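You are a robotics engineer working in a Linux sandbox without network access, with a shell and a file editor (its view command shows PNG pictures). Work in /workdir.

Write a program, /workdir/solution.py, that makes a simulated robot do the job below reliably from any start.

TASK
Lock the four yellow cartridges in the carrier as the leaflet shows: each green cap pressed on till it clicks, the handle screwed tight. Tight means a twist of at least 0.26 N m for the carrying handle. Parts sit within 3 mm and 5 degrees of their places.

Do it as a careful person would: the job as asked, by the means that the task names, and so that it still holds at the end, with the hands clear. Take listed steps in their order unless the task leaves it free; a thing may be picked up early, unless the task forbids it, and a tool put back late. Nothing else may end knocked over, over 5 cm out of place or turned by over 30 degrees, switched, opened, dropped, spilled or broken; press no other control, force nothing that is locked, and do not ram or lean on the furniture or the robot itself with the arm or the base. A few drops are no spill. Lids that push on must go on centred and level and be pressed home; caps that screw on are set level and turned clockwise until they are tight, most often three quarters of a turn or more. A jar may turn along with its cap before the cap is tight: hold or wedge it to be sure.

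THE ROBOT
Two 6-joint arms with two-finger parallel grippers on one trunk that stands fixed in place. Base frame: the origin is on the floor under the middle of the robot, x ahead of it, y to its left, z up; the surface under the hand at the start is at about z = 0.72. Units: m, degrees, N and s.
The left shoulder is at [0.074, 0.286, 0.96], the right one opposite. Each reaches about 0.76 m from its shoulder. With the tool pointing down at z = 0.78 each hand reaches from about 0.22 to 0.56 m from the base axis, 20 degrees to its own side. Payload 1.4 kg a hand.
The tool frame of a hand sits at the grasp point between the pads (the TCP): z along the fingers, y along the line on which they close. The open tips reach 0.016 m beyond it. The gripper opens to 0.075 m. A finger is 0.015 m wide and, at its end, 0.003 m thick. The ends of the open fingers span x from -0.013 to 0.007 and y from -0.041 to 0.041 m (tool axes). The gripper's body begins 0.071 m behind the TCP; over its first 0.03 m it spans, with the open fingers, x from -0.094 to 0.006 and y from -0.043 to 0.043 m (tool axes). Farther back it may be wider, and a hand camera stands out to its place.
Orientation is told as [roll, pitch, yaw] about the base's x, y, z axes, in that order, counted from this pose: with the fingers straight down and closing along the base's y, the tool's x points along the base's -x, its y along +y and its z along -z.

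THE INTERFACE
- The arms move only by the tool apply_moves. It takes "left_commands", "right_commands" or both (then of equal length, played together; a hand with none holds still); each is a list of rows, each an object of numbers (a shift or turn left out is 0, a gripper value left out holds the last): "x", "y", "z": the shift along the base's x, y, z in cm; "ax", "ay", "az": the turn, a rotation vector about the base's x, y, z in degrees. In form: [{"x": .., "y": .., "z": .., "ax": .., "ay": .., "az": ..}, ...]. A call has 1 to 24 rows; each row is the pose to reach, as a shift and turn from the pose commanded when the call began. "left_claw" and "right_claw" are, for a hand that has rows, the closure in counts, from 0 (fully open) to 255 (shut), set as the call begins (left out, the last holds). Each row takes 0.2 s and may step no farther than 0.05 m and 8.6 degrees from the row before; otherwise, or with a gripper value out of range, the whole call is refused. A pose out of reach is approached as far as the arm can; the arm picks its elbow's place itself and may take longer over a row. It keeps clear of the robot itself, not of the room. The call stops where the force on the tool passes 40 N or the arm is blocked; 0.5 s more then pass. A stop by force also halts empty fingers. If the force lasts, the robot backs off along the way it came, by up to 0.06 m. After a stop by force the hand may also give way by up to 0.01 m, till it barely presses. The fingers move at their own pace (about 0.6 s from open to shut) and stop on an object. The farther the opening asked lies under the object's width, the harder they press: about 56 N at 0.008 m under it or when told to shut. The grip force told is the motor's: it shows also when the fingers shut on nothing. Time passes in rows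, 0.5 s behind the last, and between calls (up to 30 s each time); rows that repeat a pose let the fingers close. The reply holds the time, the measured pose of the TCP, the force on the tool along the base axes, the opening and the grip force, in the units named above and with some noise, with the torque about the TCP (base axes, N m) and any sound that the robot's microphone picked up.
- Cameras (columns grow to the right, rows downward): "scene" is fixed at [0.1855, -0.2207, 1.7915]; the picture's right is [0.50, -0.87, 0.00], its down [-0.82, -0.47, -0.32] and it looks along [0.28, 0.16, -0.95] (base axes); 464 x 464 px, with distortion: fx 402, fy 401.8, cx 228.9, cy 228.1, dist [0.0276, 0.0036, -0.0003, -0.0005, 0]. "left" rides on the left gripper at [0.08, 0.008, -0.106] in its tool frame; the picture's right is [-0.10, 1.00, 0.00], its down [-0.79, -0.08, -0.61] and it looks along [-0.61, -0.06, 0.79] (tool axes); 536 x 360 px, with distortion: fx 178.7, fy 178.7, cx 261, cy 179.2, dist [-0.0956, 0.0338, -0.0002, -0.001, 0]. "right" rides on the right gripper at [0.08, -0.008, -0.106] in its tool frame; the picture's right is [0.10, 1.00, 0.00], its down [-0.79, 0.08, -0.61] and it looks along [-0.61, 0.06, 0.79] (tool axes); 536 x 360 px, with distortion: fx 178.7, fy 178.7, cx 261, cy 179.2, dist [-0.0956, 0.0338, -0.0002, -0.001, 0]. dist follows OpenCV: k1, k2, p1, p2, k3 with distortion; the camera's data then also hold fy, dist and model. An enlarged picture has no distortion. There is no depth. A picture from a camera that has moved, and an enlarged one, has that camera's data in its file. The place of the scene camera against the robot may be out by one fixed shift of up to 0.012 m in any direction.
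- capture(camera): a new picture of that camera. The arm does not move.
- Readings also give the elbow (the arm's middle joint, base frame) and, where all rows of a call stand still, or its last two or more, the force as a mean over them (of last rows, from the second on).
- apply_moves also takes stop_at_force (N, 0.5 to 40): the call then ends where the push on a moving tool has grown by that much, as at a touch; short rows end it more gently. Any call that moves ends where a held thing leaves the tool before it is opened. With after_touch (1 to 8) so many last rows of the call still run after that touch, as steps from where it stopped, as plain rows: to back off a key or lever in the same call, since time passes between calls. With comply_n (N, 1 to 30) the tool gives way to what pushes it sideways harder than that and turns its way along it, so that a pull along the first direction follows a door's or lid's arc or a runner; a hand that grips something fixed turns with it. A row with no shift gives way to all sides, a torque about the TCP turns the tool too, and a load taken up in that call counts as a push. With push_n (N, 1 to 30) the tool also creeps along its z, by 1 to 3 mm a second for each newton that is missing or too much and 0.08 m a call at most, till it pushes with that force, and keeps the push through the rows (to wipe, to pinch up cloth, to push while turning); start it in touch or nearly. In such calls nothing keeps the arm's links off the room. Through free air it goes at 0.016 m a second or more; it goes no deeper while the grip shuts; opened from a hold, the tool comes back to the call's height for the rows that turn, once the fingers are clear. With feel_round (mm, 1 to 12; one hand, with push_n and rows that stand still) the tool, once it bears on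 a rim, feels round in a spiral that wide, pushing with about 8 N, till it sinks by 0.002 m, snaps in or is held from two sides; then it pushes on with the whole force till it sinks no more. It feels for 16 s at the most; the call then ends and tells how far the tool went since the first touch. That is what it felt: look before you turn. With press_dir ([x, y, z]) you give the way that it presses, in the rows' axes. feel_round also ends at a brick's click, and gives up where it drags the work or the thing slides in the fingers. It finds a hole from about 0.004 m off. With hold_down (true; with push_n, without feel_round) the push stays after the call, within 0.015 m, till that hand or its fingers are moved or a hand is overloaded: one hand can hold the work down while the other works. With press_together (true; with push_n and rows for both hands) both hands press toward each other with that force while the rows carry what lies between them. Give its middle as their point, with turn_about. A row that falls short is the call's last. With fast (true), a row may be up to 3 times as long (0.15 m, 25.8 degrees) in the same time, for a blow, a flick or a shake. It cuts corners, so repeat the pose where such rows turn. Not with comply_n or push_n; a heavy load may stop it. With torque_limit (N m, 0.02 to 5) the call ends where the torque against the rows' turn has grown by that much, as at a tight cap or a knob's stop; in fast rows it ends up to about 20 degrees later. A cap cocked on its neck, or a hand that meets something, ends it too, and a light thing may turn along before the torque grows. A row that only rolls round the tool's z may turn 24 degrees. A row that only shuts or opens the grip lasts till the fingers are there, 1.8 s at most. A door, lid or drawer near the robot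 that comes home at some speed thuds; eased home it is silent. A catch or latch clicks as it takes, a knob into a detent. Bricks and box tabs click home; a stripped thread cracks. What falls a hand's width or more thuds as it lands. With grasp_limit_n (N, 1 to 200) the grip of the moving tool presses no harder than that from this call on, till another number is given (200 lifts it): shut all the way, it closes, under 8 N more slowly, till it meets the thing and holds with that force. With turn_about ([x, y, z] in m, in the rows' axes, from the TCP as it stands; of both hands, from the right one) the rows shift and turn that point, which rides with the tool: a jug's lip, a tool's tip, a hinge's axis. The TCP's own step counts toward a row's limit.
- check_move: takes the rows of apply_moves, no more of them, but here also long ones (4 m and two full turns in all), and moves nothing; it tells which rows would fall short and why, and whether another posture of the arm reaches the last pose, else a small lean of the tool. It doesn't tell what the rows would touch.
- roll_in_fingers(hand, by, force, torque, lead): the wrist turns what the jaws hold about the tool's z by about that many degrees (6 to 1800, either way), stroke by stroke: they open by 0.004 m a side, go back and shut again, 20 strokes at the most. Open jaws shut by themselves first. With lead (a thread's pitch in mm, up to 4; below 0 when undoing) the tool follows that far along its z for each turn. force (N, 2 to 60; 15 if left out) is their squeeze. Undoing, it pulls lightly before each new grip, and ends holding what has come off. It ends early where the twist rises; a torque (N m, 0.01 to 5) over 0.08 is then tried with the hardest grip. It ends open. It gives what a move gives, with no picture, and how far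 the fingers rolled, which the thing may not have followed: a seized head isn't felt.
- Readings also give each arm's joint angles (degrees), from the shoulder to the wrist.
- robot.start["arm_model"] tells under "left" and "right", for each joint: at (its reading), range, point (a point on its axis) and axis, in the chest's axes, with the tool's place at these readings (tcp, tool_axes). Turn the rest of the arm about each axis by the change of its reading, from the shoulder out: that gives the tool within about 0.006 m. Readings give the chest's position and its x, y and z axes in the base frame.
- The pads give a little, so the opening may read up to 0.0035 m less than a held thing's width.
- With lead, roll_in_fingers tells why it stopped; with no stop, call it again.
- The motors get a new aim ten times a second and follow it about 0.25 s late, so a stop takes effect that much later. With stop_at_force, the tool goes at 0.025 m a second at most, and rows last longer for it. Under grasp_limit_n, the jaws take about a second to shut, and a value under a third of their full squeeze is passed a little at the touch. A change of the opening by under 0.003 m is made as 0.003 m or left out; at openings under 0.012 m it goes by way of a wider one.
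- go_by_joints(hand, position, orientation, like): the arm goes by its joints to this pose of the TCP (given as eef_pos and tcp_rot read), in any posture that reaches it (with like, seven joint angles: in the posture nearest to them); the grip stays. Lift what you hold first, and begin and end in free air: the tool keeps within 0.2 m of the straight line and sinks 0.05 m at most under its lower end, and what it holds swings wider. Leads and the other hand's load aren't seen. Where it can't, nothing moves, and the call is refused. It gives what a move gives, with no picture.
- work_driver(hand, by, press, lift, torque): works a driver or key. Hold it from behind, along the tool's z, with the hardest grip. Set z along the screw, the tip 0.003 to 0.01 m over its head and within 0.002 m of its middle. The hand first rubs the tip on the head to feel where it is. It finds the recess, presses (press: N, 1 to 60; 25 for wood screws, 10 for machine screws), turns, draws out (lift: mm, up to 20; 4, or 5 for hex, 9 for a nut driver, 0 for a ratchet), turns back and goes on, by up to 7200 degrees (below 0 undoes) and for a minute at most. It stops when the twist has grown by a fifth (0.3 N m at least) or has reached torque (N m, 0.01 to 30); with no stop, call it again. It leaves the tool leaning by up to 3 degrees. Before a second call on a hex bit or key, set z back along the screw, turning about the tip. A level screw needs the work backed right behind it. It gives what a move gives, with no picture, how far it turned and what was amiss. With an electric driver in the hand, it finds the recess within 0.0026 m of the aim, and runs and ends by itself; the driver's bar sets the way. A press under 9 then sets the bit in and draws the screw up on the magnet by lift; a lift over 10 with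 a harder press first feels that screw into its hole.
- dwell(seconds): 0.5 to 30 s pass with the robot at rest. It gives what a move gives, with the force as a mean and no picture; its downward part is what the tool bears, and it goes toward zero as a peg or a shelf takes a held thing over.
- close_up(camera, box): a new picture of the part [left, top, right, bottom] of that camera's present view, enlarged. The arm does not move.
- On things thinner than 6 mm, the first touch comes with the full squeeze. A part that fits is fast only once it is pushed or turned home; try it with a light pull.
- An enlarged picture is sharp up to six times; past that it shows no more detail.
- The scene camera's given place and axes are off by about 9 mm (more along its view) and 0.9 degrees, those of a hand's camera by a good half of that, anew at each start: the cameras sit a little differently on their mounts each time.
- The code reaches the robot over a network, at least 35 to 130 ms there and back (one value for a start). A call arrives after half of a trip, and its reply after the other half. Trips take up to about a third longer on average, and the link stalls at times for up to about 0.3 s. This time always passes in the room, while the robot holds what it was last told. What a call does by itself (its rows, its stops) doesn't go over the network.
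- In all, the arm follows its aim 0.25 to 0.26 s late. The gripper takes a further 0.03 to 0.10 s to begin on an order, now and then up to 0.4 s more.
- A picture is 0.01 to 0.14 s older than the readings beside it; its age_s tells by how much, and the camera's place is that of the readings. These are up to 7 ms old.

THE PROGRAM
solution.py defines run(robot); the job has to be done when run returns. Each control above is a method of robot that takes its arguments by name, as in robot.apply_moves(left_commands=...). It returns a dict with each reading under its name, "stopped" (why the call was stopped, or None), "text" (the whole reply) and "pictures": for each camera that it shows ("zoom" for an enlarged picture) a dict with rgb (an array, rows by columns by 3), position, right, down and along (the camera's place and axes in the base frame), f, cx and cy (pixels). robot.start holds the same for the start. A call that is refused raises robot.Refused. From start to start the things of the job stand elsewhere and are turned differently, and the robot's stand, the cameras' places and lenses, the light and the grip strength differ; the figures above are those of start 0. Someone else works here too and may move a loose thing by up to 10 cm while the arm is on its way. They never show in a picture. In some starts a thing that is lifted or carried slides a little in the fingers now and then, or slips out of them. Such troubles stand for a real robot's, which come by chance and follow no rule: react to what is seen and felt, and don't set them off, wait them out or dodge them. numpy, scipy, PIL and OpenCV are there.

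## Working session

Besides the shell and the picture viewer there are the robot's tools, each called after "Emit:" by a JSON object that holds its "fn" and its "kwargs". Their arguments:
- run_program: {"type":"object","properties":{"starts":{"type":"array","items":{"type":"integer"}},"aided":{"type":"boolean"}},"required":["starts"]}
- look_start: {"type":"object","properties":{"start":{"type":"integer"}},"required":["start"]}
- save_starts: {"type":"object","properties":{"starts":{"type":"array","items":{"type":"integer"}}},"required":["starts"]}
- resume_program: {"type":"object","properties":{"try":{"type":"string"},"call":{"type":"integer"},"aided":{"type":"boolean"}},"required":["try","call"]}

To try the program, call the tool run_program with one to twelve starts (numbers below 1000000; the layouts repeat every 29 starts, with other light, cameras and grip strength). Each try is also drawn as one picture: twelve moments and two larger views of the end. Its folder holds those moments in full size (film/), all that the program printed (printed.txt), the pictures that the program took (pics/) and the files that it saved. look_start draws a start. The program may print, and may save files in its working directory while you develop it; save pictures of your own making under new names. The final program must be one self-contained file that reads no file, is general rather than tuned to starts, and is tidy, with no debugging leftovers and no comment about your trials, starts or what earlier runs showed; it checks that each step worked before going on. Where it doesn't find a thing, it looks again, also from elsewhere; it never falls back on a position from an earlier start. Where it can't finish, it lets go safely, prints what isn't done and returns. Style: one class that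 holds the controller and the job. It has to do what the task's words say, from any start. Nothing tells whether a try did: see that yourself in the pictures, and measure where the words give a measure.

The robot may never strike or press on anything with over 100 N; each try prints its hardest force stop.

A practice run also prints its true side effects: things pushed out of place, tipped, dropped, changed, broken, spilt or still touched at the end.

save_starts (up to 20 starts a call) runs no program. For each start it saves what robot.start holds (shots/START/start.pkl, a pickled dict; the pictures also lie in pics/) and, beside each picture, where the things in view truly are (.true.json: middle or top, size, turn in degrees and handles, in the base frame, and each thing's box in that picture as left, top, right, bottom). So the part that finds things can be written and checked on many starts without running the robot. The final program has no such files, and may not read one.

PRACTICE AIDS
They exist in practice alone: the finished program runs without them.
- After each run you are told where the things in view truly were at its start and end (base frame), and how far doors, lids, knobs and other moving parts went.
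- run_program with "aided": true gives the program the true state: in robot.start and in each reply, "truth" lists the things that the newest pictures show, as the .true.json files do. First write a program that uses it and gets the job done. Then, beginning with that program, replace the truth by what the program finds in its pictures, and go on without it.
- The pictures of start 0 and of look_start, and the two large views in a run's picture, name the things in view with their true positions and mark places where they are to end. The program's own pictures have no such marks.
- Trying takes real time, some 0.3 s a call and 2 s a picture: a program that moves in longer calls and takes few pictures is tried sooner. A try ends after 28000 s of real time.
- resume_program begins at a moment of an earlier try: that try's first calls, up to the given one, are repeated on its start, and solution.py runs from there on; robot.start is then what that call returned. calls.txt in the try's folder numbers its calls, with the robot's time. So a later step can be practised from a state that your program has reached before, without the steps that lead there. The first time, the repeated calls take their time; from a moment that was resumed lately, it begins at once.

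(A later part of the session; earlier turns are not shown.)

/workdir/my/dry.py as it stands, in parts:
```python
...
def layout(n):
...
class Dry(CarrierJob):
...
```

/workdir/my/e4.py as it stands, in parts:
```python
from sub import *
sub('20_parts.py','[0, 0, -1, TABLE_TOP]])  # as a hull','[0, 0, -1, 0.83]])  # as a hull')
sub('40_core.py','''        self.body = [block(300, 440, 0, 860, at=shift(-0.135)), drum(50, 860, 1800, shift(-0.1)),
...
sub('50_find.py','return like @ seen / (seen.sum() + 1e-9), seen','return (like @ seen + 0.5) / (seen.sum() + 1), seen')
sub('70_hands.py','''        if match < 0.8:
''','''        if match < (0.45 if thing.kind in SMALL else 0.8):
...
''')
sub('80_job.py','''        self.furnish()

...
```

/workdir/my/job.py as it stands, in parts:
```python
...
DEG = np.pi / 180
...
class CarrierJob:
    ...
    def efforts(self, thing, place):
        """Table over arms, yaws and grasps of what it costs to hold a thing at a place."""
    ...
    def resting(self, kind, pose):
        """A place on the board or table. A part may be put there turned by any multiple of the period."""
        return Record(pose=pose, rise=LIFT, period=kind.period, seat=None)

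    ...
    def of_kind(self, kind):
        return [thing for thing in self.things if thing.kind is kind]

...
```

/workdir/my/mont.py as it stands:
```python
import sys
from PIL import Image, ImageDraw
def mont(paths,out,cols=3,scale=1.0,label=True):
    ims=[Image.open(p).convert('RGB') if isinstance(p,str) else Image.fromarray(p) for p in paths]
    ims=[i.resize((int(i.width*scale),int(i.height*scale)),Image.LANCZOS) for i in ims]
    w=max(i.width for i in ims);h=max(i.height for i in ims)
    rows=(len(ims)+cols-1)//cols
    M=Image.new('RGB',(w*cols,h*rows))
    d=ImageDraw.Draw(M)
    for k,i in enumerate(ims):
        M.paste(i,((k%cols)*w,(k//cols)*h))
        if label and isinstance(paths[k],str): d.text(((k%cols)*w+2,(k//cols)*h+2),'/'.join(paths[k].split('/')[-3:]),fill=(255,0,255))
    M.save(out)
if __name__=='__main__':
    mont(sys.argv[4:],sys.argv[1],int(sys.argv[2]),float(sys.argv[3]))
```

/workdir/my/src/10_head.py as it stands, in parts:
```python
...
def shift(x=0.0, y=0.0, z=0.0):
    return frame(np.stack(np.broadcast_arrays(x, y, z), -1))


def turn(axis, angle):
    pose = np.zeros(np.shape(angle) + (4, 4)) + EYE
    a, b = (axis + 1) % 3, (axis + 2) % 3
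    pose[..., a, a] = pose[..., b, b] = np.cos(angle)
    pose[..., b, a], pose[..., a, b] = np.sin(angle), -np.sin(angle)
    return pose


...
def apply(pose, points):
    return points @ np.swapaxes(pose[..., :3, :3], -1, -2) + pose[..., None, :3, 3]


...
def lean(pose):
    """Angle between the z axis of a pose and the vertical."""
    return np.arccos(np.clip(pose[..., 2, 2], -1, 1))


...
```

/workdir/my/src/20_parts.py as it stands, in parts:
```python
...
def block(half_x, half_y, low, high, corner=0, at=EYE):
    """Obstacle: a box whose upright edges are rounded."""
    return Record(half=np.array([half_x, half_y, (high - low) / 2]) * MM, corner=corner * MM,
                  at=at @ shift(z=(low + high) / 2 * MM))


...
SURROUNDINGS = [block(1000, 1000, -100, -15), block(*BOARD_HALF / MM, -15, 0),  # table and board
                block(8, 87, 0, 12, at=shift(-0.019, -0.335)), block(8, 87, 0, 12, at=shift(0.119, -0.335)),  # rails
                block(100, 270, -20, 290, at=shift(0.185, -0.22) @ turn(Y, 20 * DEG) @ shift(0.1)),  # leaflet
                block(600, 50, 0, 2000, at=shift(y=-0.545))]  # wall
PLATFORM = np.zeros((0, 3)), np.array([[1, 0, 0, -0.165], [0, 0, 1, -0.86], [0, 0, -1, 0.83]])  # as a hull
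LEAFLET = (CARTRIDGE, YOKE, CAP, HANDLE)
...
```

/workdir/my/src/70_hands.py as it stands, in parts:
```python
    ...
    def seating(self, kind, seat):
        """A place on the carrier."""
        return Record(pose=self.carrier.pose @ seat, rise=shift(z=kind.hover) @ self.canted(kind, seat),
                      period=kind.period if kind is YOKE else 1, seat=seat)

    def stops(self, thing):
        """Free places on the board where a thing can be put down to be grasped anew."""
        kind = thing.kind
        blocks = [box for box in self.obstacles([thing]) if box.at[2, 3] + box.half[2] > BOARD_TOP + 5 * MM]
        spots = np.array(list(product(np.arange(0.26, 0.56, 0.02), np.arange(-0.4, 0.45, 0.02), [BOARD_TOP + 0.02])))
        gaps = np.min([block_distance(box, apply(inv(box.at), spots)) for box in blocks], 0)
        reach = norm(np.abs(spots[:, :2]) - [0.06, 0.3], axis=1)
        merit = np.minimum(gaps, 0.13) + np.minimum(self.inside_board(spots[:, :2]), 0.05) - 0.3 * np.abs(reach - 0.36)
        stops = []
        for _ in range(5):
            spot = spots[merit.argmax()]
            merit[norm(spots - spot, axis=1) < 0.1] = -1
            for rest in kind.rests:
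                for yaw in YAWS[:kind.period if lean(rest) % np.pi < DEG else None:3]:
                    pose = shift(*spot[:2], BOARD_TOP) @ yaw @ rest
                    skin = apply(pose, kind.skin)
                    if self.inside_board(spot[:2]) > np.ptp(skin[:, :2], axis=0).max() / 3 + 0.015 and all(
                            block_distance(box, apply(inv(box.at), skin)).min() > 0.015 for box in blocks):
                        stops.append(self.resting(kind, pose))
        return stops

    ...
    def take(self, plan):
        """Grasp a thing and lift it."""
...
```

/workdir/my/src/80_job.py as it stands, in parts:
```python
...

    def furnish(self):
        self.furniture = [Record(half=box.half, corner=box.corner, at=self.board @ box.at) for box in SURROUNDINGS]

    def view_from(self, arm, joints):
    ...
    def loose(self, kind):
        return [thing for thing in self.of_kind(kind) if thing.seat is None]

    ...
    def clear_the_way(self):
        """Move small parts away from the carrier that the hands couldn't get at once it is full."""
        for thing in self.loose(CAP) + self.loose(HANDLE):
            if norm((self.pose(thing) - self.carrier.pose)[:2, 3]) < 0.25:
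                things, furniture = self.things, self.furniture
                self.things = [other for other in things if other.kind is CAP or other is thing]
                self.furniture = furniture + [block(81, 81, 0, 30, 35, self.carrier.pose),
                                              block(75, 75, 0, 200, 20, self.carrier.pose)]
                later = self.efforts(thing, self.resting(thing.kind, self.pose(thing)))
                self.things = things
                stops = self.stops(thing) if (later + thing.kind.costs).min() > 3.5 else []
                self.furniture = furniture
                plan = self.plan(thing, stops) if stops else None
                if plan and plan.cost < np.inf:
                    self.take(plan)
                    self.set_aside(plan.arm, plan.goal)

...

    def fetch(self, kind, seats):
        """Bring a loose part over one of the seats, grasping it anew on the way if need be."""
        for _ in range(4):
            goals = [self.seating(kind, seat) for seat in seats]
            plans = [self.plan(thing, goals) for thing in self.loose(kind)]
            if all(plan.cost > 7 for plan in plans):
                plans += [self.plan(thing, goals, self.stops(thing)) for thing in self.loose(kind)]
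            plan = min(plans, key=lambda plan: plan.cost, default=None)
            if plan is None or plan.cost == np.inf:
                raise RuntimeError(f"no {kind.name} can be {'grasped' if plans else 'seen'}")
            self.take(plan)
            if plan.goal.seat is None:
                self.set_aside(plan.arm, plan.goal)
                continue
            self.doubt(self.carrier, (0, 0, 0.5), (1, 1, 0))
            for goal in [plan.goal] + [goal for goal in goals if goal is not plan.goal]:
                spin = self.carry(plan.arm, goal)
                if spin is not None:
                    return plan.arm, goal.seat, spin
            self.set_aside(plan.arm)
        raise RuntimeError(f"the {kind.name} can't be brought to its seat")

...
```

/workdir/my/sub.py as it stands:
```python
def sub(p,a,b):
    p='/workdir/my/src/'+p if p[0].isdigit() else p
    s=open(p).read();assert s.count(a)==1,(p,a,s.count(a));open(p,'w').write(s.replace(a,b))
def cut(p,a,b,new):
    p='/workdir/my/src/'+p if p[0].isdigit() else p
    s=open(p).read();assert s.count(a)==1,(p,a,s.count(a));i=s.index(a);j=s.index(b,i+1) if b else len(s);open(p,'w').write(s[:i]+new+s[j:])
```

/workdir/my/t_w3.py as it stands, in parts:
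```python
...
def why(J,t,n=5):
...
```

View /workdir/my/a.png

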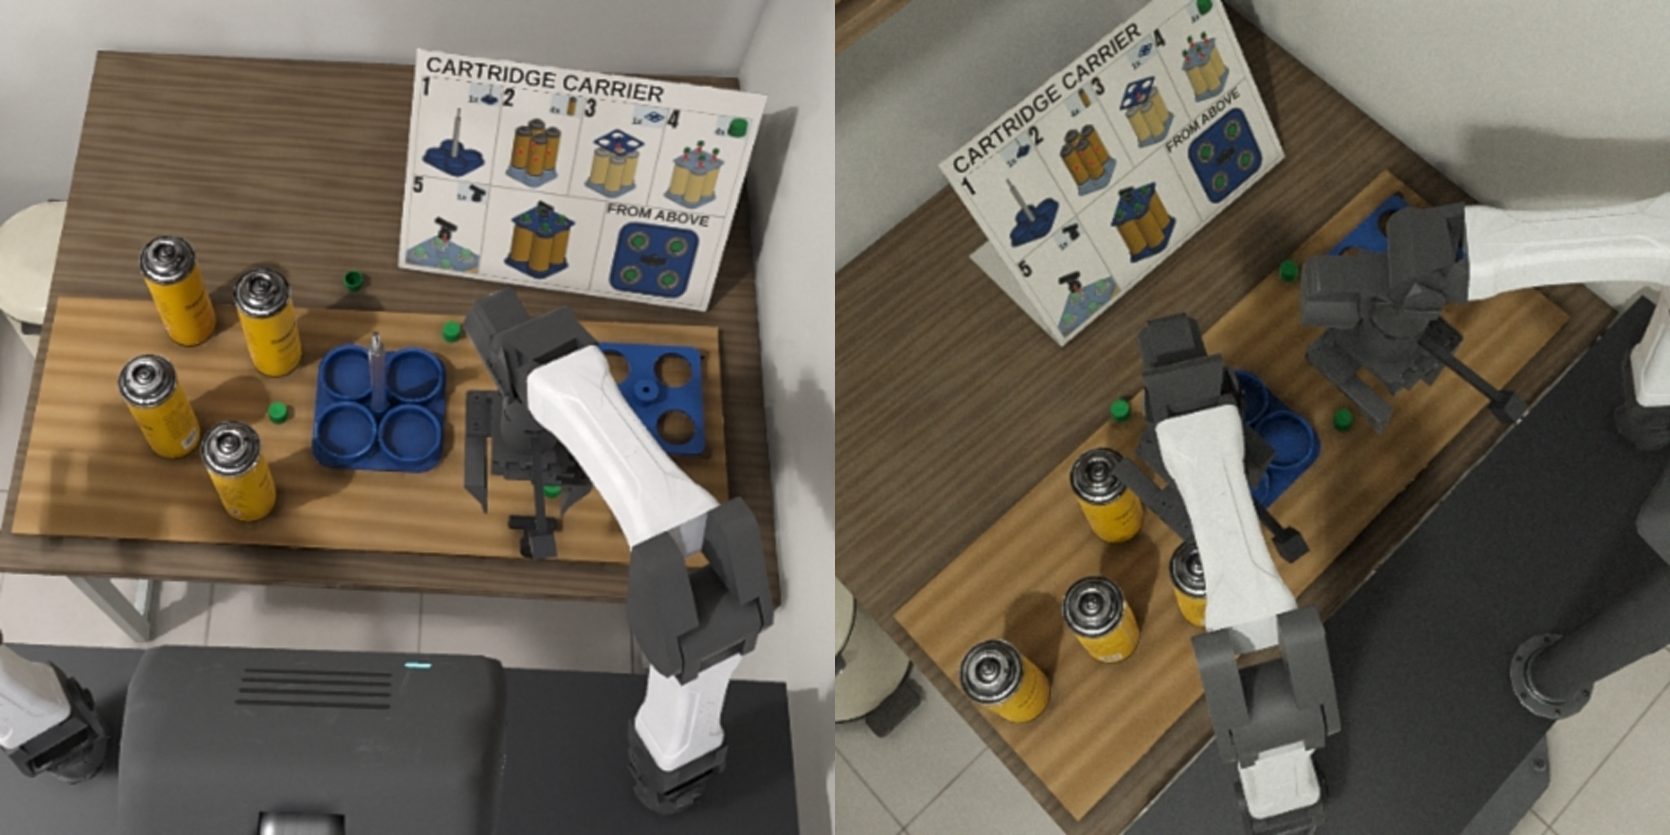

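```bash
cd /workdir/my; cat > e5.py <<'EOF'
from sub import *
sub('70_hands.py','''        for _ in range(5):
            spot = spots[merit.argmax()]
''','''        for side in (1, -1) * 3:
            spot = spots[(merit - (side * spots[:, 1] < 0)).argmax()]
''')
sub('20_parts.py','''                block(100, 270, -20, 290, at=shift(0.185, -0.22) @ turn(Y, 20 * DEG) @ shift(0.1)),  # leaflet
                block(600, 50, 0, 2000, at=shift(y=-0.545))]  # wall
''','''                block(600, 50, 0, 2000, at=shift(y=-0.545)),  # wall
                block(100, 270, -20, 290, at=shift(0.185, -0.22) @ turn(Y, 20 * DEG) @ shift(0.1))]  # leaflet, amply
''')
sub('80_job.py','''    def furnish(self):
        self.furniture = [Record(half=box.half, corner=box.corner, at=self.board @ box.at) for box in SURROUNDINGS]
''','''    def furnish(self, daring=0):
        """Note what stands around the board. With daring, the ample room kept for the leaflet is cut down."""
        self.furniture = [Record(half=box.half, corner=box.corner, at=self.board @ box.at) for box in SURROUNDINGS]
        self.furniture[-1].at = shift(0.012 * daring, -0.022 * daring) @ self.furniture[-1].at
''')
cut('80_job.py','    def fetch(self','            self.take(plan)\n            if plan.goal.seat','''    def choose(self, kind, goals):
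        """The best first leg for bringing one of the loose parts of a kind to one of the goals."""
        if not self.loose(kind):
            raise RuntimeError(f"no {kind.name} can be seen")
        for daring in range(4):
            self.furnish(daring)
            plans = [self.plan(thing, goals) for thing in self.loose(kind)]
            if all(plan.cost > 7 for plan in plans):
                plans += [self.plan(thing, goals, self.stops(thing)) for thing in self.loose(kind)]
            plan = min(plans, key=lambda plan: plan.cost)
            if plan.cost < (np.inf if daring == 3 else 22):
                return plan
        raise RuntimeError(f"no {kind.name} can be grasped")

    def fetch(self, kind, seats):
        """Bring a loose part over one of the seats, grasping it anew on the way if need be."""
        for _ in range(4):
            goals = [self.seating(kind, seat) for seat in seats]
            plan = self.choose(kind, goals)
''')
EOF
python3 e5.py && python3 build.py; timeout 570 python3 dry.py 13 15 12f
```

```text
1783 lines
13 car:r0.3/40 car:l0.4/40 car:l0.1/30 car:l1.9/60 yok:r1.0/30 cap:r1.8/15 cap:r2.0/20 cap:l2.1/20 cap:r2.3/30 [no handle can be grasped] [no handle can be grasped] [no handle can be grasped] ['1 x handle not fitted', 'handle not tight'] 58s routes fail [0, 0, 0] 2s
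15 cap:r2.5/35>0 car:r0.7/60 car:l1.0/50 car:l0.1/30 car:l1.6/60 yok:r1.2/45 cap:r2.0/25 cap:l2.1/20 cap:l2.5/35 [no cap can be grasped] [no cap can be grasped] [no cap can be grasped] ['1 x cap not fitted', '1 x handle not fitted', 'handle not tight'] 163s routes fail [0, 0, 0] 2s
12f car:l0.3/40 car:r0.5/40 car:r0.1/30 car:l0.8/40 yok:r0.9/25 cap:r1.7/15 cap:l1.8/15 cap:r1.9/20 cap:r2.3/30 han:r9.4/110>103 han:r2.8/80 r50 ok 22s routes fail [0, 0, 0] 3s
```

```bash
cd /workdir/my; cat > t_w5.py <<'EOF'
from t_w3 import *
J=Dry(layout(13));t=J.of_kind(HANDLE)[0];K=HANDLE
tk=J.efforts(t,J.resting(K,t.pose))+K.costs
for a,y,g in zip(*np.nonzero(np.isfinite(tk))): print('take',a,y,g,K.widths[g],round(np.arctan2(-K.grasps[g][1,2],-K.grasps[g][2,2])/DEG),tk[a,y,g].round(1))
S=J.stops(t);print(sorted({tuple((apply(s.pose,K.middle)[0,:2]*100).round().tolist()) for s in S}));p=J.plan(t,S);print(p.cost)
J=Dry(layout(15));t=[t for t in J.of_kind(CAP) if lean(t.pose)>1][0]
J.things=[x for x in J.things if x.kind is not CARTRIDGE]
for d in range(4): J.furnish(d);why(J,t,3)
EOF
python3 t_w5.py
```

```text
take 1 18 129 0.032 -170 5.2
[(26.0, -36.0), (26.0, 0.0), (28.0, -18.0), (38.0, -18.0), (50.0, 34.0)]
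inf
cap at [697.  68. 729.] axis [0.0, 0.0, -1.0] carrier [505.  20. 735.]
  left w23 tilt 50 head -41 room 1.9 gap -17.4 box [ 810.1 -200.   827.7] [-16.2  81.9 -52.1  13.  -18.8  16.6]
  left w23 tilt 50 head -31 room 9.1 gap -21.2 box [ 810.1 -200.   827.7] [-17.9  78.7 -44.9   7.  -10.    8.5]
  left w23 tilt 45 head -31 room -11.0 gap -21.6 box [ 810.1 -200.   827.7] [-18.2  86.8 -65.   23.9  -9.    9.1]
  right w23 tilt 65 head 29 room -8.7 gap -37.7 box [485.   20.  677.5] [ 30.3  92.9 -62.7  -5.2  -1.1   0.5]
  right w23 tilt 70 head 39 room -0.2 gap -51.2 box [485.   20.  677.5] [ 27.7  90.9 -54.2 -16.4  10.6  -3.9]
  right w23 tilt 70 head 29 room 2.4 gap -51.2 box [485.   20.  677.5] [ 30.3  89.8 -51.6 -18.2  -1.2   0.4]
cap at [697.  68. 729.] axis [0.0, 0.0, -1.0] carrier [505.  20. 735.]
  left w23 tilt 45 head -21 room -6.1 gap -6.8 box [ 822.1 -222.   827.7] [-19.9  84.5 -60.1  20.6  -0.8   0.8]
  left w23 tilt 45 head -31 room -11.0 gap -5.6 box [ 822.1 -222.   827.7] [-18.2  86.8 -65.   23.9  -9.    9.1]
  left w23 tilt 50 head -21 room 11.4 gap -11.6 box [485.   20.  727.5] [-19.8  77.7 -42.6   5.   -0.9   0.8]
  right w23 tilt 65 head 29 room -8.7 gap -37.7 box [485.   20.  677.5] [ 30.3  92.9 -62.7  -5.2  -1.1   0.5]
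  right w23 tilt 70 head 39 room -0.2 gap -51.2 box [485.   20.  677.5] [ 27.7  90.9 -54.2 -16.4  10.6  -3.9]
  right w23 tilt 70 head 29 room 2.4 gap -51.2 box [485.   20.  677.5] [ 30.3  89.8 -51.6 -18.2  -1.2   0.4]
cap at [697.  68. 729.] axis [0.0, 0.0, -1.0] carrier [505.  20. 735.]
  left w23 tilt 45 head -21 room -6.1 gap 2.0 box [485.   20.  727.5] [-19.9  84.5 -60.1  20.6  -0.8   0.8]
  left w23 tilt 45 head -31 room -11.0 gap 2.0 box [485.   20.  727.5] [-18.2  86.8 -65.   23.9  -9.    9.1]
  left w23 tilt 50 head -21 room 11.4 gap -11.6 box [485.   20.  727.5] [-19.8  77.7 -42.6   5.   -0.9   0.8]
  right w23 tilt 65 head 29 room -8.7 gap -37.7 box [485.   20.  677.5] [ 30.3  92.9 -62.7  -5.2  -1.1   0.5]
  right w23 tilt 70 head 39 room -0.2 gap -51.2 box [485.   20.  677.5] [ 27.7  90.9 -54.2 -16.4  10.6  -3.9]
  right w23 tilt 70 head 29 room 2.4 gap -51.2 box [485.   20.  677.5] [ 30.3  89.8 -51.6 -18.2  -1.2   0.4]
cap at [697.  68. 729.] axis [0.0, 0.0, -1.0] carrier [505.  20. 735.]
  left w23 tilt 45 head -21 room -6.1 gap 2.0 box [485.   20.  727.5] [-19.9  84.5 -60.1  20.6  -0.8   0.8]
  left w23 tilt 45 head -31 room -11.0 gap 2.0 box [485.   20.  727.5] [-18.2  86.8 -65.   23.9  -9.    9.1]
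  left w23 tilt 50 head -21 room 11.4 gap -11.6 box [485.   20.  727.5] [-19.8  77.7 -42.6   5.   -0.9   0.8]
  right w23 tilt 65 head 29 room -8.7 gap -37.7 box [485.   20.  677.5] [ 30.3  92.9 -62.7  -5.2  -1.1   0.5]
  right w23 tilt 70 head 39 room -0.2 gap -51.2 box [485.   20.  677.5] [ 27.7  90.9 -54.2 -16.4  10.6  -3.9]
  right w23 tilt 70 head 29 room 2.4 gap -51.2 box [485.   20.  677.5] [ 30.3  89.8 -51.6 -18.2  -1.2   0.4]
```

```bash
cd /workdir; ls; ls my; wc -l my/src/*; cat my/run_all.py; cat my/dev.py
```

```text
my
pics
runs
shots
solution.py
start0
__pycache__
a.png
b.png
ba.py
build.py
c.png
cams.py
cams5.pkl
cams8.pkl
colours.pkl
dev.py
dim.json
dim2.json
dims.py
dry.py
e1.py
e2.py
e3.py
e4.py
e5.py
err.py
err2.py
job.py
kin0.py
lib.py
mo.py
mont.py
ortho.py
pick_survey.py
run_all.py
sfm.py
sm.sh
src
src_v1
src_v2
src_v3
sub.py
t_bias.py
t_bias2.py
t_col.py
t_col2.py
t_crop.py
t_find.py
t_h.py
t_h2.py
t_leaf.py
t_plan.py
t_plat.py
t_plat2.py
t_plat3.py
t_r2.py
t_r3.py
t_route.py
t_stiff.py
t_stroke.py
t_w2.py
t_w3.py
t_w4.py
t_w5.py
t_why.py
t_wire.py
vis.py
x_yoke.py
  185 my/src/10_head.py
  155 my/src/20_parts.py
  235 my/src/30_vision.py
  228 my/src/40_core.py
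  167 my/src/50_find.py
  188 my/src/60_move.py
  325 my/src/70_hands.py
  300 my/src/80_job.py
 1783 total
import sys; sys.path.insert(0,'/workdir/my')
from dev import *
def run(robot):
    J=Dev(robot)
    try: J.run()
    finally: J.save('end')
from job import *
import job,pickle,time,os,sys
from mont import mont
np.set_printoptions(precision=1,suppress=True,linewidth=200)
NAMES={'carrier base':CARRIER,'yellow gas cartridge':CARTRIDGE,'yoke plate':YOKE,'green stem cap':CAP,'carrying handle':HANDLE}
KINDS={k.name:k for k in NAMES.values()}
CEN={'carrier':108,'cartridge':95.5,'yoke plate':13,'cap':9,'handle':24.5}
SKIP=('left_','right_','chest','text','pictures','time','truth','head pan')
def log(*a):
    with open('log.txt','a') as f: print(*a,file=f)
class Spy:
    quiet=False
    def __init__(s,r): s.r=r;s.start=r.start;s.Refused=r.Refused;s.calls=0;s.log=[];s.truth=r.start.get('truth')
    def __getattr__(s,n):
        f=getattr(s.r,n)
        def g(**k):
            s.calls+=1;o=f(**k);s.log.append((n,k,{a:b for a,b in o.items() if a not in('pictures','text')}))
            if o.get('truth'): s.truth=o['truth']
            x={a:b for a,b in o.items() if not a.startswith(SKIP) and b is not None and a!='taken' and 'joints allow' not in a and 'an f, cx' not in a}
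            x={a:b for a,b in x.items() if not a.startswith(('stopped in','stops so'))}
            if s.quiet: x.pop('stopped',0)
            if x and n!='check_move': log(f'   !! #{s.calls}',x)
            return o
        return g
def overlay(J,v,scale=1,things=None):
    im=cv2.resize(np.clip(v.image,0,255).astype(np.uint8),None,fx=scale,fy=scale,interpolation=cv2.INTER_CUBIC)
    for s in J.sightings(v,J.things if things is None else things):
        for u in s.edges.pixels: cv2.circle(im,tuple(np.round((u*scale+(scale-1)/2)*16).astype(int)),12,(255,0,255),-1,cv2.LINE_AA,4)
    return im
class Dev(CarrierJob):
    most=3;pics=True;loud=True;keep=None
    def __init__(s,robot): super().__init__(Spy(robot))
    def err(s,t):
        """estimate minus truth, relative to the carrier, mm"""
        T=s.robot.truth or [];c=apply(s.pose(t),np.array([0,0,CEN[t.kind.name]/1000]))[0]
        b=[o for o in T if o['name']=='carrier base']
        if b and not hasattr(s,'b0'): s.b0=np.array(b[0]['centre'])
        if b: s.b0=np.array(b[0]['centre'])
        o=[o for o in T if NAMES.get(o['name']) is t.kind]
        if not o or not hasattr(s,'b0'): return '?'
        c=c-apply(s.pose(s.carrier),np.array([0,0,.108]))[0]+s.b0
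        o=min(o,key=lambda o:norm(c-o['centre']))
        return f"err{(c-o['centre'])*1000} true{(o['centre']-s.b0)*1000+[0,0,108-CEN[t.kind.name]]} tilt {lean(s.pose(t))/DEG:.1f}/{o['tilt']} yaw {o['yaw']}"
    def state(s,arm,tag='',goal=None):
        r=s.reply;n=arm.name;e='' if goal is None else f"miss{(s.tool(arm)-goal)[:3,3]*1000}"
        print(f"  #{s.robot.calls} t{r['time']:.0f} {tag} {e} F{np.array(r.get(n+'_mean force',r[n+'_ft_force']))} T{np.round(r[n+'_wrist_torque'],2).tolist()} w{arm.opening*1000:.1f} g{r[n+'_grasp_force']}")
    def true_of(s,t):
        c=apply(s.pose(t),np.array([0,0,CEN[t.kind.name]/1000]))[0]
        o=[o for o in s.robot.truth or [] if NAMES.get(o['name']) is t.kind]
        return min(o,key=lambda o:norm(c-o['centre'])) if o else None
    def note(s,w,*a):
        n=f"#{s.robot.calls} t{s.reply['time']:.0f}" if hasattr(s,'reply') else ''
        if w=='look':
            arm,things,views=a
            if s.pics:
                for i,v in enumerate(views): cv2.imwrite(f'o{s.robot.calls-len(views)+i+1:04d}.jpg',overlay(s,v)[...,::-1])
            log(f'  {n} look',*[f"{t.kind.name} m{-1 if t.match is None else t.match:.2f} p{s.painted(t,views[0])[0]:.2f} {s.err(t)}"+(f" hand{t.pose[:3,3]*1000}" if t is arm.held else '') for t in things],*[f'BAD {t.kind.name} {t.match:.2f}/{t.shown:.0f}/p{s.painted(t,views[0])[0]:.2f}' for t in s.things if t.match is not None and t.match<0.45 and t not in things and t.on is None])
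        elif w in('sink','sunk','press'):
            d=inv(frame(a[1][:3,3]))@s.pose(a[0].held);r=s.reply;m=a[0].name
            log(f"   {n} {w} at{d[:3,3]*1000} lean{d[:2,2]/DEG} F{np.array(r[m+'_ft_force'])}")
        elif w=='at grasp': log(f"  {n} at grasp miss{(s.tool(a[0])-a[2])[:3,3]*1000}")
        elif w=='plan':
            p=a[0];log(f"{n} PLAN {p.thing.kind.name} at{s.middle(p.thing)*1000} {p.arm.name} cost {p.cost:.1f} w{p.width*1000:.0f} tilt {180-lean(p.grasp)/DEG:.0f} -> {'seat' if p.goal.seat is not None else 'stop'}{p.goal.pose[:3,3]*1000} lean {lean(p.goal.pose)/DEG:.0f}")
        elif w=='seated': log(f"{n} SEATED {a[0].kind.name} {s.err(a[0])}");s.save(f'at{s.robot.calls:04d}')
        elif w in('stroke','tighten'):
            r=s.reply;m=a[0].name;log(f"  {n} {w} w{a[0].opening*1000:.1f} T{r[m+'_wrist_torque'][2]} F{r[m+'_ft_force']} {(a[2] or '')[:60]} {s.err(a[1])} car {[o['yaw'] for o in s.robot.truth or [] if 'base' in o['name']]}")
        elif w=='reconsider':
            if s.matched(a[0])>max(a[1]+.17,.5): log(f"  {n} RECONSIDERED {a[0].kind.name} {a[1]:.2f}->{s.matched(a[0]):.2f} {s.err(a[0])}")
        elif w=='peck': log(f"  {n} PECK aim{a[0]*1000} touched{a[1]*1000} h{a[2]*1000:.1f}")
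        elif w=='rivals':
            if len(a[1])>1: log(f"  {n} rivals {a[0].kind.name}",[f'm{t.match:.2f} f{t.fill:.0f} ax{p[:2,2].round(1)}' for p,t in zip(a[1],a[2])])
        elif w=='gone': log(f"{n} GONE {a[0].kind.name} {a[0].match:.2f}/{a[0].shown:.0f} {s.err(a[0])}")
        elif w=='search':
            log(f"{n} SEARCH lost {[t.kind.name for t in s.lost]}");cv2.imwrite(f'o{s.robot.calls:04d}.jpg',overlay(s,a[0])[...,::-1])
        elif w=='setback': 
            log(f"{n} SETBACK",sys.exc_info()[1]);s.nset=getattr(s,'nset',0)+1
            if s.nset>s.most: raise SystemError('too many setbacks')
    def survey(s):
        super().survey();log('SURVEY',[t.kind.name for t in s.lost]);s.save(f'at{s.robot.calls:04d}')
    def save(s,name):
        s.at=s.robot.calls;d={k:v for k,v in s.__dict__.items() if k not in('robot','reply')}
        d['arms']=s.arms
        class P(pickle.Pickler):
            def persistent_id(_,o): return next((n for n,k in KINDS.items() if k is o),None) or next(((n,i) for n,k in KINDS.items() for i,x in enumerate(getattr(k,'seats',())) if x is o),None)
        P(open(name+'.pkl','wb')).dump(d);pickle.dump(s.robot.log,open('log.pkl','wb'));log('saved',name,'cpu',round(time.process_time()))
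    def restore_from(s,path):
        class U(pickle.Unpickler):
            def persistent_load(_,n): return KINDS[n] if isinstance(n,str) else KINDS[n[0]].seats[n[1]]
        s.__dict__.update(U(open(path,'rb')).load());s.robot.calls=s.at
        for a in s.arms:
            for k,v in dict(lag=0,origin=None).items(): a.__dict__.setdefault(k,v)
        s.__dict__.setdefault('tried',[])
        s.__dict__.setdefault('random',np.random.default_rng(0));return s
def offline(path):
    J=Dev.__new__(Dev);J.robot=Record(truth=None,calls=0);return J.restore_from(path)
```

```bash
cd /workdir/my/src; cat 10_head* 20_parts*
```

```text
"""Lock four gas cartridges in their carrier: cartridges, yoke plate, stem caps, carrying handle.

The hand cameras match the outlines of the parts. One Kalman filter takes these matches and
keeps both the poses of the parts and the errors of the arms, so that all moves are planned in
true poses. Lengths are in metres and angles in radians; tables of dimensions are in millimetres.
"""
from functools import lru_cache
from itertools import islice, product
from types import SimpleNamespace as Record

import cv2
import numpy as np
from numpy.linalg import inv, norm
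from scipy.spatial import ConvexHull
from scipy.spatial.distance import cdist
from scipy.spatial.transform import Rotation

MM = 1e-3
DEG = np.pi / 180
X, Y, Z = range(3)
EYE = np.eye(4)
UP = np.array([0.0, 0.0, 1.0])


# ---------------------------------------------------------------- poses

def frame(place, axes=np.eye(3)):
    """Pose matrix; this and the other pose helpers also take stacks."""
    place = np.asarray(place, float)
    pose = np.zeros(np.broadcast_shapes(place.shape[:-1], axes.shape[:-2]) + (4, 4))
    pose[..., :3, :3], pose[..., :3, 3], pose[..., 3, 3] = axes, place, 1
    return pose


def shift(x=0.0, y=0.0, z=0.0):
    return frame(np.stack(np.broadcast_arrays(x, y, z), -1))


def turn(axis, angle):
    pose = np.zeros(np.shape(angle) + (4, 4)) + EYE
    a, b = (axis + 1) % 3, (axis + 2) % 3
    pose[..., a, a] = pose[..., b, b] = np.cos(angle)
    pose[..., b, a], pose[..., a, b] = np.sin(angle), -np.sin(angle)
    return pose


def twist(step):
    """Pose for a step given as rotation vector and shift."""
    return frame(step[..., 3:], Rotation.from_rotvec(step[..., :3]).as_matrix())


def untwist(pose):
    return np.concatenate([Rotation.from_matrix(pose[..., :3, :3]).as_rotvec(), pose[..., :3, 3]], -1)


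def adjoint(pose):
    """Matrix that rewrites a small step of this frame as a step of its parent frame."""
    axes = pose[:3, :3]
    return np.block([[axes, 0 * axes], [np.cross(pose[:3, 3], axes.T).T, axes]])


def apply(pose, points):
    return points @ np.swapaxes(pose[..., :3, :3], -1, -2) + pose[..., None, :3, 3]


def between(start, end, shares):
    """Poses on the straight way from start to end."""
    return start @ twist(np.multiply.outer(shares, untwist(inv(start) @ end)))


def lean(pose):
    """Angle between the z axis of a pose and the vertical."""
    return np.arccos(np.clip(pose[..., 2, 2], -1, 1))


def heading(pose):
    return np.arctan2(pose[..., 1, 0], pose[..., 0, 0])


def pointing(yaw, tilt):
    """Tool axes with the fingers tilted from straight down toward the heading yaw."""
    return turn(Z, yaw) @ turn(Y, np.pi - tilt)


def bearing(tool):
    """The heading toward which the fingers are tilted."""
    return np.arctan2(-tool[0, 1], tool[1, 1])


def ramp(value, low, high):
    return np.clip((value - low) / (high - low), 0, 1)


# ---------------------------------------------------------------- the arms

SIDES = {"left": 1, "right": -1}
JOINTS = [((0, 0, 0), Z), ((0.02, 0, 0), Y), ((0, 0, 0.264), Y),
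          ((0.245, 0, 0.06), Y), ((0.074, 0, 0), Z), ((0, 0, 0), X)]
FLANGE = shift(0.1663, 0, -0.044) @ turn(Y, 90 * DEG)
JOINT_LOW = np.array([-110, -70, -54, -84, -82, -113]) * DEG
JOINT_HIGH = np.array([110, 112, 80, 84, 82, 113]) * DEG
JOINT_LEVERS = np.array([0.45, 0.45, 0.4, 0.25, 0.2, 0.12])
LINK_MASSES = [(1, (0, 0, 0.13), 1.47), (2, (0.12, 0, 0.054), 0.98), (3, (0.05, 0, 0), 0.47),
               (4, (0, 0, 0), 0.4), (6, (-0.044, 0, -0.09), 0.6)]
JOINT_STIFFNESS = np.array([80, 80, 80, 10, 10, 10])
MOST_LAG = 1.2 * DEG  # what friction can hold a joint back by; more means that the hand is touching something
FULL_OPENING = 75 * MM
PARKED = np.array([0, -20, 10, 75, 0, 0]) * DEG
OUTLOOKS = np.array([[-35, 15, -5, 70, 30, 30], [-55, 0, 20, 60, 40, 105], [-5, 20, -15, 75, 15, 90],
                     [-35, 20, -10, 60, -45, 10], [-25, 35, -30, 75, -40, -100]]) * DEG  # for the left arm

# What is unknown about an arm: joint offsets, joint softness (per N m), the seats of the
# shoulder and of the camera, and a small wander of the tool that fades as the arm moves.
OFFSETS, SOFTNESS, SHOULDER, MOUNT, WANDER = (slice(i, i + 6) for i in range(0, 30, 6))
ERROR_MEAN = np.r_[np.zeros(6), np.array([0, 0.04, 0.07, 0.25, 0.7, 0.7]) * DEG, np.zeros(18)]
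ERROR_SPREAD = np.r_[np.array([0.3, 1, 1, 2.5, 2.5, 2.5, 0.01, 0.03, 0.04, 0.2, 0.4, 0.4]) * DEG,
                     np.repeat([0.3 * DEG, 7 * MM, 0.45 * DEG, 4 * MM, 0.15 * DEG, 0.6 * MM], 3)]


def link_poses(joints):
    """Poses of the six links and the tool in the shoulder's frame."""
    pose, poses = EYE, []
    for i, (offset, axis) in enumerate(JOINTS):
        pose = pose @ frame(offset) @ turn(axis, joints[..., i])
        poses.append(pose)
    return np.stack(poses + [pose @ FLANGE], -3)


def joints_for(tool):
    """Joint angles that put the tool at a pose in the shoulder's frame; a straight elbow if too far."""
    wrist = tool @ inv(FLANGE)
    swing = np.arctan2(wrist[..., 1, 3], wrist[..., 0, 3])
    wrist = turn(Z, -swing) @ wrist
    pitch = np.arctan2(-wrist[..., 2, 0], wrist[..., 0, 0])
    out = wrist[..., 0, 3] - 0.02 - 0.074 * np.cos(pitch)
    up = wrist[..., 2, 3] + 0.074 * np.sin(pitch)
    upper, fore, span = 0.264, np.hypot(0.245, 0.06), np.hypot(out, up)
    rise = np.arctan2(out, up) - np.arccos(np.clip((upper ** 2 + span ** 2 - fore ** 2) / (2 * upper * span), -1, 1))
    dip = np.arctan2(upper * np.cos(rise) - up, out - upper * np.sin(rise)) + np.arctan2(0.06, 0.245)
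    return np.stack([swing, rise, dip - rise, pitch - dip, np.arcsin(np.clip(wrist[..., 1, 0], -1, 1)),
                     np.arctan2(-wrist[..., 1, 2], wrist[..., 1, 1])], -1)


def joint_room(joints):
    """Angle by which the joints keep within their ranges."""
    return np.minimum(joints - JOINT_LOW, JOINT_HIGH - joints).min(-1)


def weight_torques(joints, masses):
    """Torques on the joints from masses, each given as link, place on the link and mass."""
    links = link_poses(joints)
    axes = np.stack([links[..., i, :3, axis] for i, (_, axis) in enumerate(JOINTS)], -2)
    torques = 0
    for link, place, mass in masses:
        lever = apply(links[..., link, :, :], np.array([place])) - links[..., :6, :3, 3]
        moment = lever[..., 0] * axes[..., 1] - lever[..., 1] * axes[..., 0]
        torques = torques + 9.81 * mass * moment * (np.arange(6) <= link)
    return torques


@lru_cache(maxsize=64)
def arm_lumps(side, opening):
    """The convex lumps of an arm, from the shoulder out: each a link and balls (x, y, z, radius) that cover it."""
    finger = []
    for z in (14.5, 10, 5, 0, -6, -13, -21, -30, -40, -52):
        radius = np.interp(z, [-55, -15, 16], [11, 3, 1.5])
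        back = np.interp(z - radius, [-60, -40, 16], [-94, -50, -6])
        across = np.linspace(back + radius, 6 - radius, 2 if z > 2 else 3 if z > -25 else 4)
        finger += [(x, opening / MM / 2 + radius, z, radius) for x in across]
    lumps = [(1, [(0, 0, z, 45) for z in (135, 178, 221, 264)]),
             (2, [(x, 0, 60, 38) for x in (20, 75, 130, 185, 245)]),
             (3, [(35, 0, 30, 38), (74, 0, 60, 36), (74, 0, 15, 36)]),
             (6, [(89, 8 * side, -118, 21)] + [(x, 4 * side, -120, 9) for x in (0, 20, 40, 60)]),
             (6, [(-44, 0, z, 31) for z in (-100, -130, -160)]),
             (6, [(x, y, -75, 13) for x in (-84, -64, -44, -24, -4) for y in (-30, -10, 10, 30)]),
             (6, finger), (6, np.multiply(finger, [1, -1, 1, 1]))]
    return [(link, np.array(balls, float) * MM) for link, balls in lumps]


def wrap(balls, pose=EYE):
    """Convex hull of balls: its corners and its planes."""
    ways = np.array(list(product((-1, 1), repeat=3))) * 0.75
    hull = ConvexHull(apply(pose, (balls[:, None, :3] + (balls[:, None, 3:] + MM) * ways).reshape(-1, 3)))
    return hull.points[hull.vertices], hull.equations


# ---------------------------------------------------------------- the parts

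OTHER, BLUE, GREEN, YELLOW, BLACK, STEEL = range(6)
TABLE_TOP, BOARD_TOP = 0.72, 0.735
BOARD_MIDDLE, BOARD_HALF = np.array([-0.02, 0]), np.array([0.165, 0.44])  # seen from the carrier
POCKETS = np.array([[40, -40], [40, 40], [-40, -40], [-40, 40]]) * MM


def lathe(profile, paint, at=EYE, smooth=()):
    """Solid of revolution from (radius, height) corners; the smooth corners show no edge."""
    profile = np.array(profile, float) * MM
    return Record(profile=profile, paint=np.broadcast_to(paint, len(profile) - 1), at=at, smooth=smooth)


def plate(half, corner, thickness, hole=0):
    """Square plate with round corners and perhaps a hole over each pocket."""
    return Record(profile=None, half=half * MM, corner=corner * MM, top=thickness * MM, hole=hole * MM, at=EYE)


def block(half_x, half_y, low, high, corner=0, at=EYE):
    """Obstacle: a box whose upright edges are rounded."""
    return Record(half=np.array([half_x, half_y, (high - low) / 2]) * MM, corner=corner * MM,
                  at=at @ shift(z=(low + high) / 2 * MM))


def drum(radius, low, high, at=EYE):
    return block(radius, radius, low, high, radius, at)


def block_distance(box, points):
    """Signed distance from a block of points given in its own frame."""
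    over = np.abs(points) - box.half
    x, y, z = over[..., 0] + box.corner, over[..., 1] + box.corner, over[..., 2]
    side = np.hypot(np.maximum(x, 0), np.maximum(y, 0)) + np.minimum(np.maximum(x, y), 0) - box.corner
    return np.hypot(np.maximum(side, 0), np.maximum(z, 0)) + np.minimum(np.maximum(side, z), 0)


def block_skin(box):
    """Points spread over the surface of a block."""
    grid = np.array(list(product(*(np.linspace(-1, 1, max(2, int(2 * half / 0.02) + 2)) for half in box.half))))
    points = grid[np.abs(grid).max(1) == 1] * box.half
    core = np.clip(points[:, :2], box.corner - box.half[:2], box.half[:2] - box.corner)
    out = points[:, :2] - core
    points[:, :2] = core + out * np.minimum(1, box.corner / (norm(out, axis=1, keepdims=True) + 1e-9))
    return apply(box.at, points)


def part(name, colour, middle, mass, solids, blocks, rests):
    """A kind of part; rests are its stable poses over a point of a flat top, the usual one first."""
    return Record(name=name, colour=colour, middle=np.array([0, 0, middle * MM]), mass=mass, solids=solids,
                  blocks=blocks, rests=rests, skin=np.vstack([block_skin(box) for box in blocks]))


def lying(height, tilt, middle):
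    return shift(z=height * MM) @ turn(X, tilt * DEG) @ shift(z=-middle * MM)


BAR = shift(z=40.5 * MM) @ turn(Y, 90 * DEG)
CARRIER = part(
    "carrier", BLUE, 20, 0.5,
    [plate(82.3, 30, 7.4), lathe([(9, 7.4), (9, 180), (3.8, 180), (3.8, 216), (0, 216)], STEEL)]
    + [lathe([(38.6, 7.4), (38.6, 28.8), (35.5, 28.8), (33.9, 26.3), (33.9, 7.4)], BLUE, shift(*at), smooth=(2,))
       for at in POCKETS],
    [block(81, 81, 0, 30, 35), drum(9, 0, 180), drum(4.5, 180, 216)], [EYE])
CARTRIDGE = part(
    "cartridge", YELLOW, 85, 0.39,
    [lathe([(0, 0), (33, 0), (33, 3), (32.55, 3), (32.55, 158.6), (33.2, 158.6), (33.2, 163), (29, 165), (24, 173),
            (16, 178), (19.5, 180), (16.5, 182), (5.5, 182), (5.5, 184), (2, 184), (2, 191), (0, 191)],
           [STEEL] * 3 + [YELLOW] + [STEEL] * 12)],
    [drum(33, 0, 166), drum(21, 166, 182), drum(4, 182, 191)], [EYE, lying(33, 90, 85)])
YOKE = part(
    "yoke plate", BLUE, 6, 0.12,
    [plate(75, 14, 4, 24.4), lathe([(14.9, 4), (14.9, 26), (4.5, 26), (4.5, 0)], BLUE)],
    [block(75, 75, 0, 4, 13), drum(15, 4, 26)], [shift(z=10 * MM)])
CAP = part(
    "cap", GREEN, 9, 0.005,
    [lathe([(0, 0), (12.4, 0), (12.4, 1), (10.9, 16.4), (0, 16.4)], GREEN, smooth=(2,))],
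    [drum(12.4, 0, 17)], [EYE, lying(16.8, 180, 0), lying(11.7, 95, 8)])
HANDLE = part(
    "handle", BLACK, 25, 0.04,
    [lathe([(0, 0), (16, 0), (16, 14.3), (10.7, 14.3), (10.7, 36), (0, 36)], BLACK),
     lathe([(0, -29), (7.2, -29), (8.7, -27.5), (8.7, 27.5), (7.2, 29), (0, 29)], BLACK, BAR)],
    [drum(16, 0, 14), drum(11, 14, 40), drum(8.5, -29, 29, BAR)], [lying(12.6, 103, 25), EYE])


ASIDES = np.array([radius * turn(Z, angle * DEG)[:2, 0] for radius, angles in
                   ((0, [0]), (1, [180, 60, 300, 120, 240, 0]), (1.8, [150, 210, 90, 270, 30, 330])) for angle in angles])
YAWS = turn(Z, np.arange(36) * 10 * DEG)


def grasp_at(height, tilt, slide):
    """Pose of a tool that closes along a part's x axis, at a height, with that spot a slide beyond the TCP."""
    return shift(z=height * MM) @ turn(Z, 90 * DEG) @ pointing(0, tilt * DEG) @ shift(z=-slide * MM)


def opening_for(width):
    return min(width + 22 * MM, FULL_OPENING)


def holds(kind, approach, period, choices):
    """Give a part its grasps, each a width, a height, a tilt, a slide and a cost. It looks alike every period of YAWS."""
    kind.approach, kind.period = approach * MM, period
    kind.yaws = np.arange(len(YAWS)) % (period if kind is HANDLE else 1) == 0
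    kept = []
    for width, *place, cost in choices:
        grasp = grasp_at(*place)
        balls = np.vstack([balls for _, balls in arm_lumps(1, opening_for(width * MM))[3:]])
        balls[:, 1] -= np.where(balls[:, 2] > -0.06, np.sign(balls[:, 1]), 0) * (opening_for(width * MM) - width * MM) / 2
        gaps = np.min([block_distance(box, apply(inv(box.at) @ grasp, balls[:, :3])) for box in kind.blocks], 0)
        if (gaps - balls[:, 3] > np.where(balls[:, 2] > -0.06, -1, 7) * MM).all():
            kept.append((grasp, width * MM, cost))
    kind.grasps, kind.widths, kind.costs = map(np.array, zip(*kept))


holds(CARTRIDGE, 85, 1, [(65, height, tilt, 0, abs(height - 142) / 60 + min(abs(tilt - 25) / 70, 1) ** 2)
                         for height in (148, 138, 120, 100, 85, 65, 45, 30) for tilt in range(-150, 151, 10)
                         if height > 110 and -50 <= tilt <= 100 or 70 < height < 110 or height < 70 and tilt > 110])
holds(YOKE, 55, 9, [(30, 17, tilt, slide, (tilt / 60) ** 2 + slide / 20) for slide in (5, 8) for tilt in range(-20, 51, 5)])
holds(CAP, 55, 1, [(23, 13, tilt, 11, (tilt / 40) ** 2) for tilt in range(-70, 71, 5)]
      + [(23, 9, tilt, 12, 2) for tilt in range(-175, 181, 5) if abs(tilt) > 35])
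holds(HANDLE, 60, 18, [(width, height, tilt, slide, (tilt / 90) ** 2 + slide / 10)
                       for width, height, slide in ((58, 40.5, 7), (58, 40.5, 12), (58, 40.5, 14), (32, 7, 10))
                       for tilt in range(-170, 171, 10)])



def seats(kind, places, height, hover, entry, entered, play, pecks, cant=0):
    """Give a part its seats on the carrier, and the heights over them: to hover, of first touch and once it is in.

    It goes in within some play, and is tried so many times between looks. With a cant it is put in
    leaning outward, so that its rim finds the hole.
    """
    kind.seats = [shift(*place, height * MM) for place in places]
    kind.hover, kind.entry, kind.entered, kind.play = np.array([hover, entry, entered, play]) * MM
    kind.pecks, kind.cant = pecks, cant * DEG


seats(CARTRIDGE, POCKETS, 7.4, 40, 26, 18.5, 1.2, 2, cant=5)
seats(YOKE, [(0, 0)], 180, 48, 37, 28, 0.6, 20)
seats(CAP, POCKETS, 189, 24, 11, 4.5, 1, 5)
seats(HANDLE, [(0, 0)], 211, 17, 5, 2.5, 0.6, 14)
SPOTS = np.array(list(product(np.linspace(-5, 5, 41), repeat=2))) * MM
NUDGES = np.array([[-1.5, 0], [2, 0], [-4, 0], [0, 2.5], [0, -2.5]]) * MM  # outward and sideways
LIFT = shift(z=0.03)
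SURROUNDINGS = [block(1000, 1000, -100, -15), block(*BOARD_HALF / MM, -15, 0),  # table and board
                block(8, 87, 0, 12, at=shift(-0.019, -0.335)), block(8, 87, 0, 12, at=shift(0.119, -0.335)),  # rails
                block(600, 50, 0, 2000, at=shift(y=-0.545)),  # wall
                block(100, 270, -20, 290, at=shift(0.185, -0.22) @ turn(Y, 20 * DEG) @ shift(0.1))]  # leaflet, amply
PLATFORM = np.zeros((0, 3)), np.array([[1, 0, 0, -0.165], [0, 0, 1, -0.86], [0, 0, -1, 0.83]])  # as a hull
LEAFLET = (CARTRIDGE, YOKE, CAP, HANDLE)
SMALL = (CAP, HANDLE)  # their outlines tell little unless they are seen from close by
MOST_SETBACKS = 14
THREAD_PITCH, THREAD_LENGTH = 1.25 * MM, 5 * MM
SNUG_TORQUE, TIGHT_TORQUE = 0.35, 0.6  # N m; well over the 0.26 asked for, as the joints' friction blurs them
```

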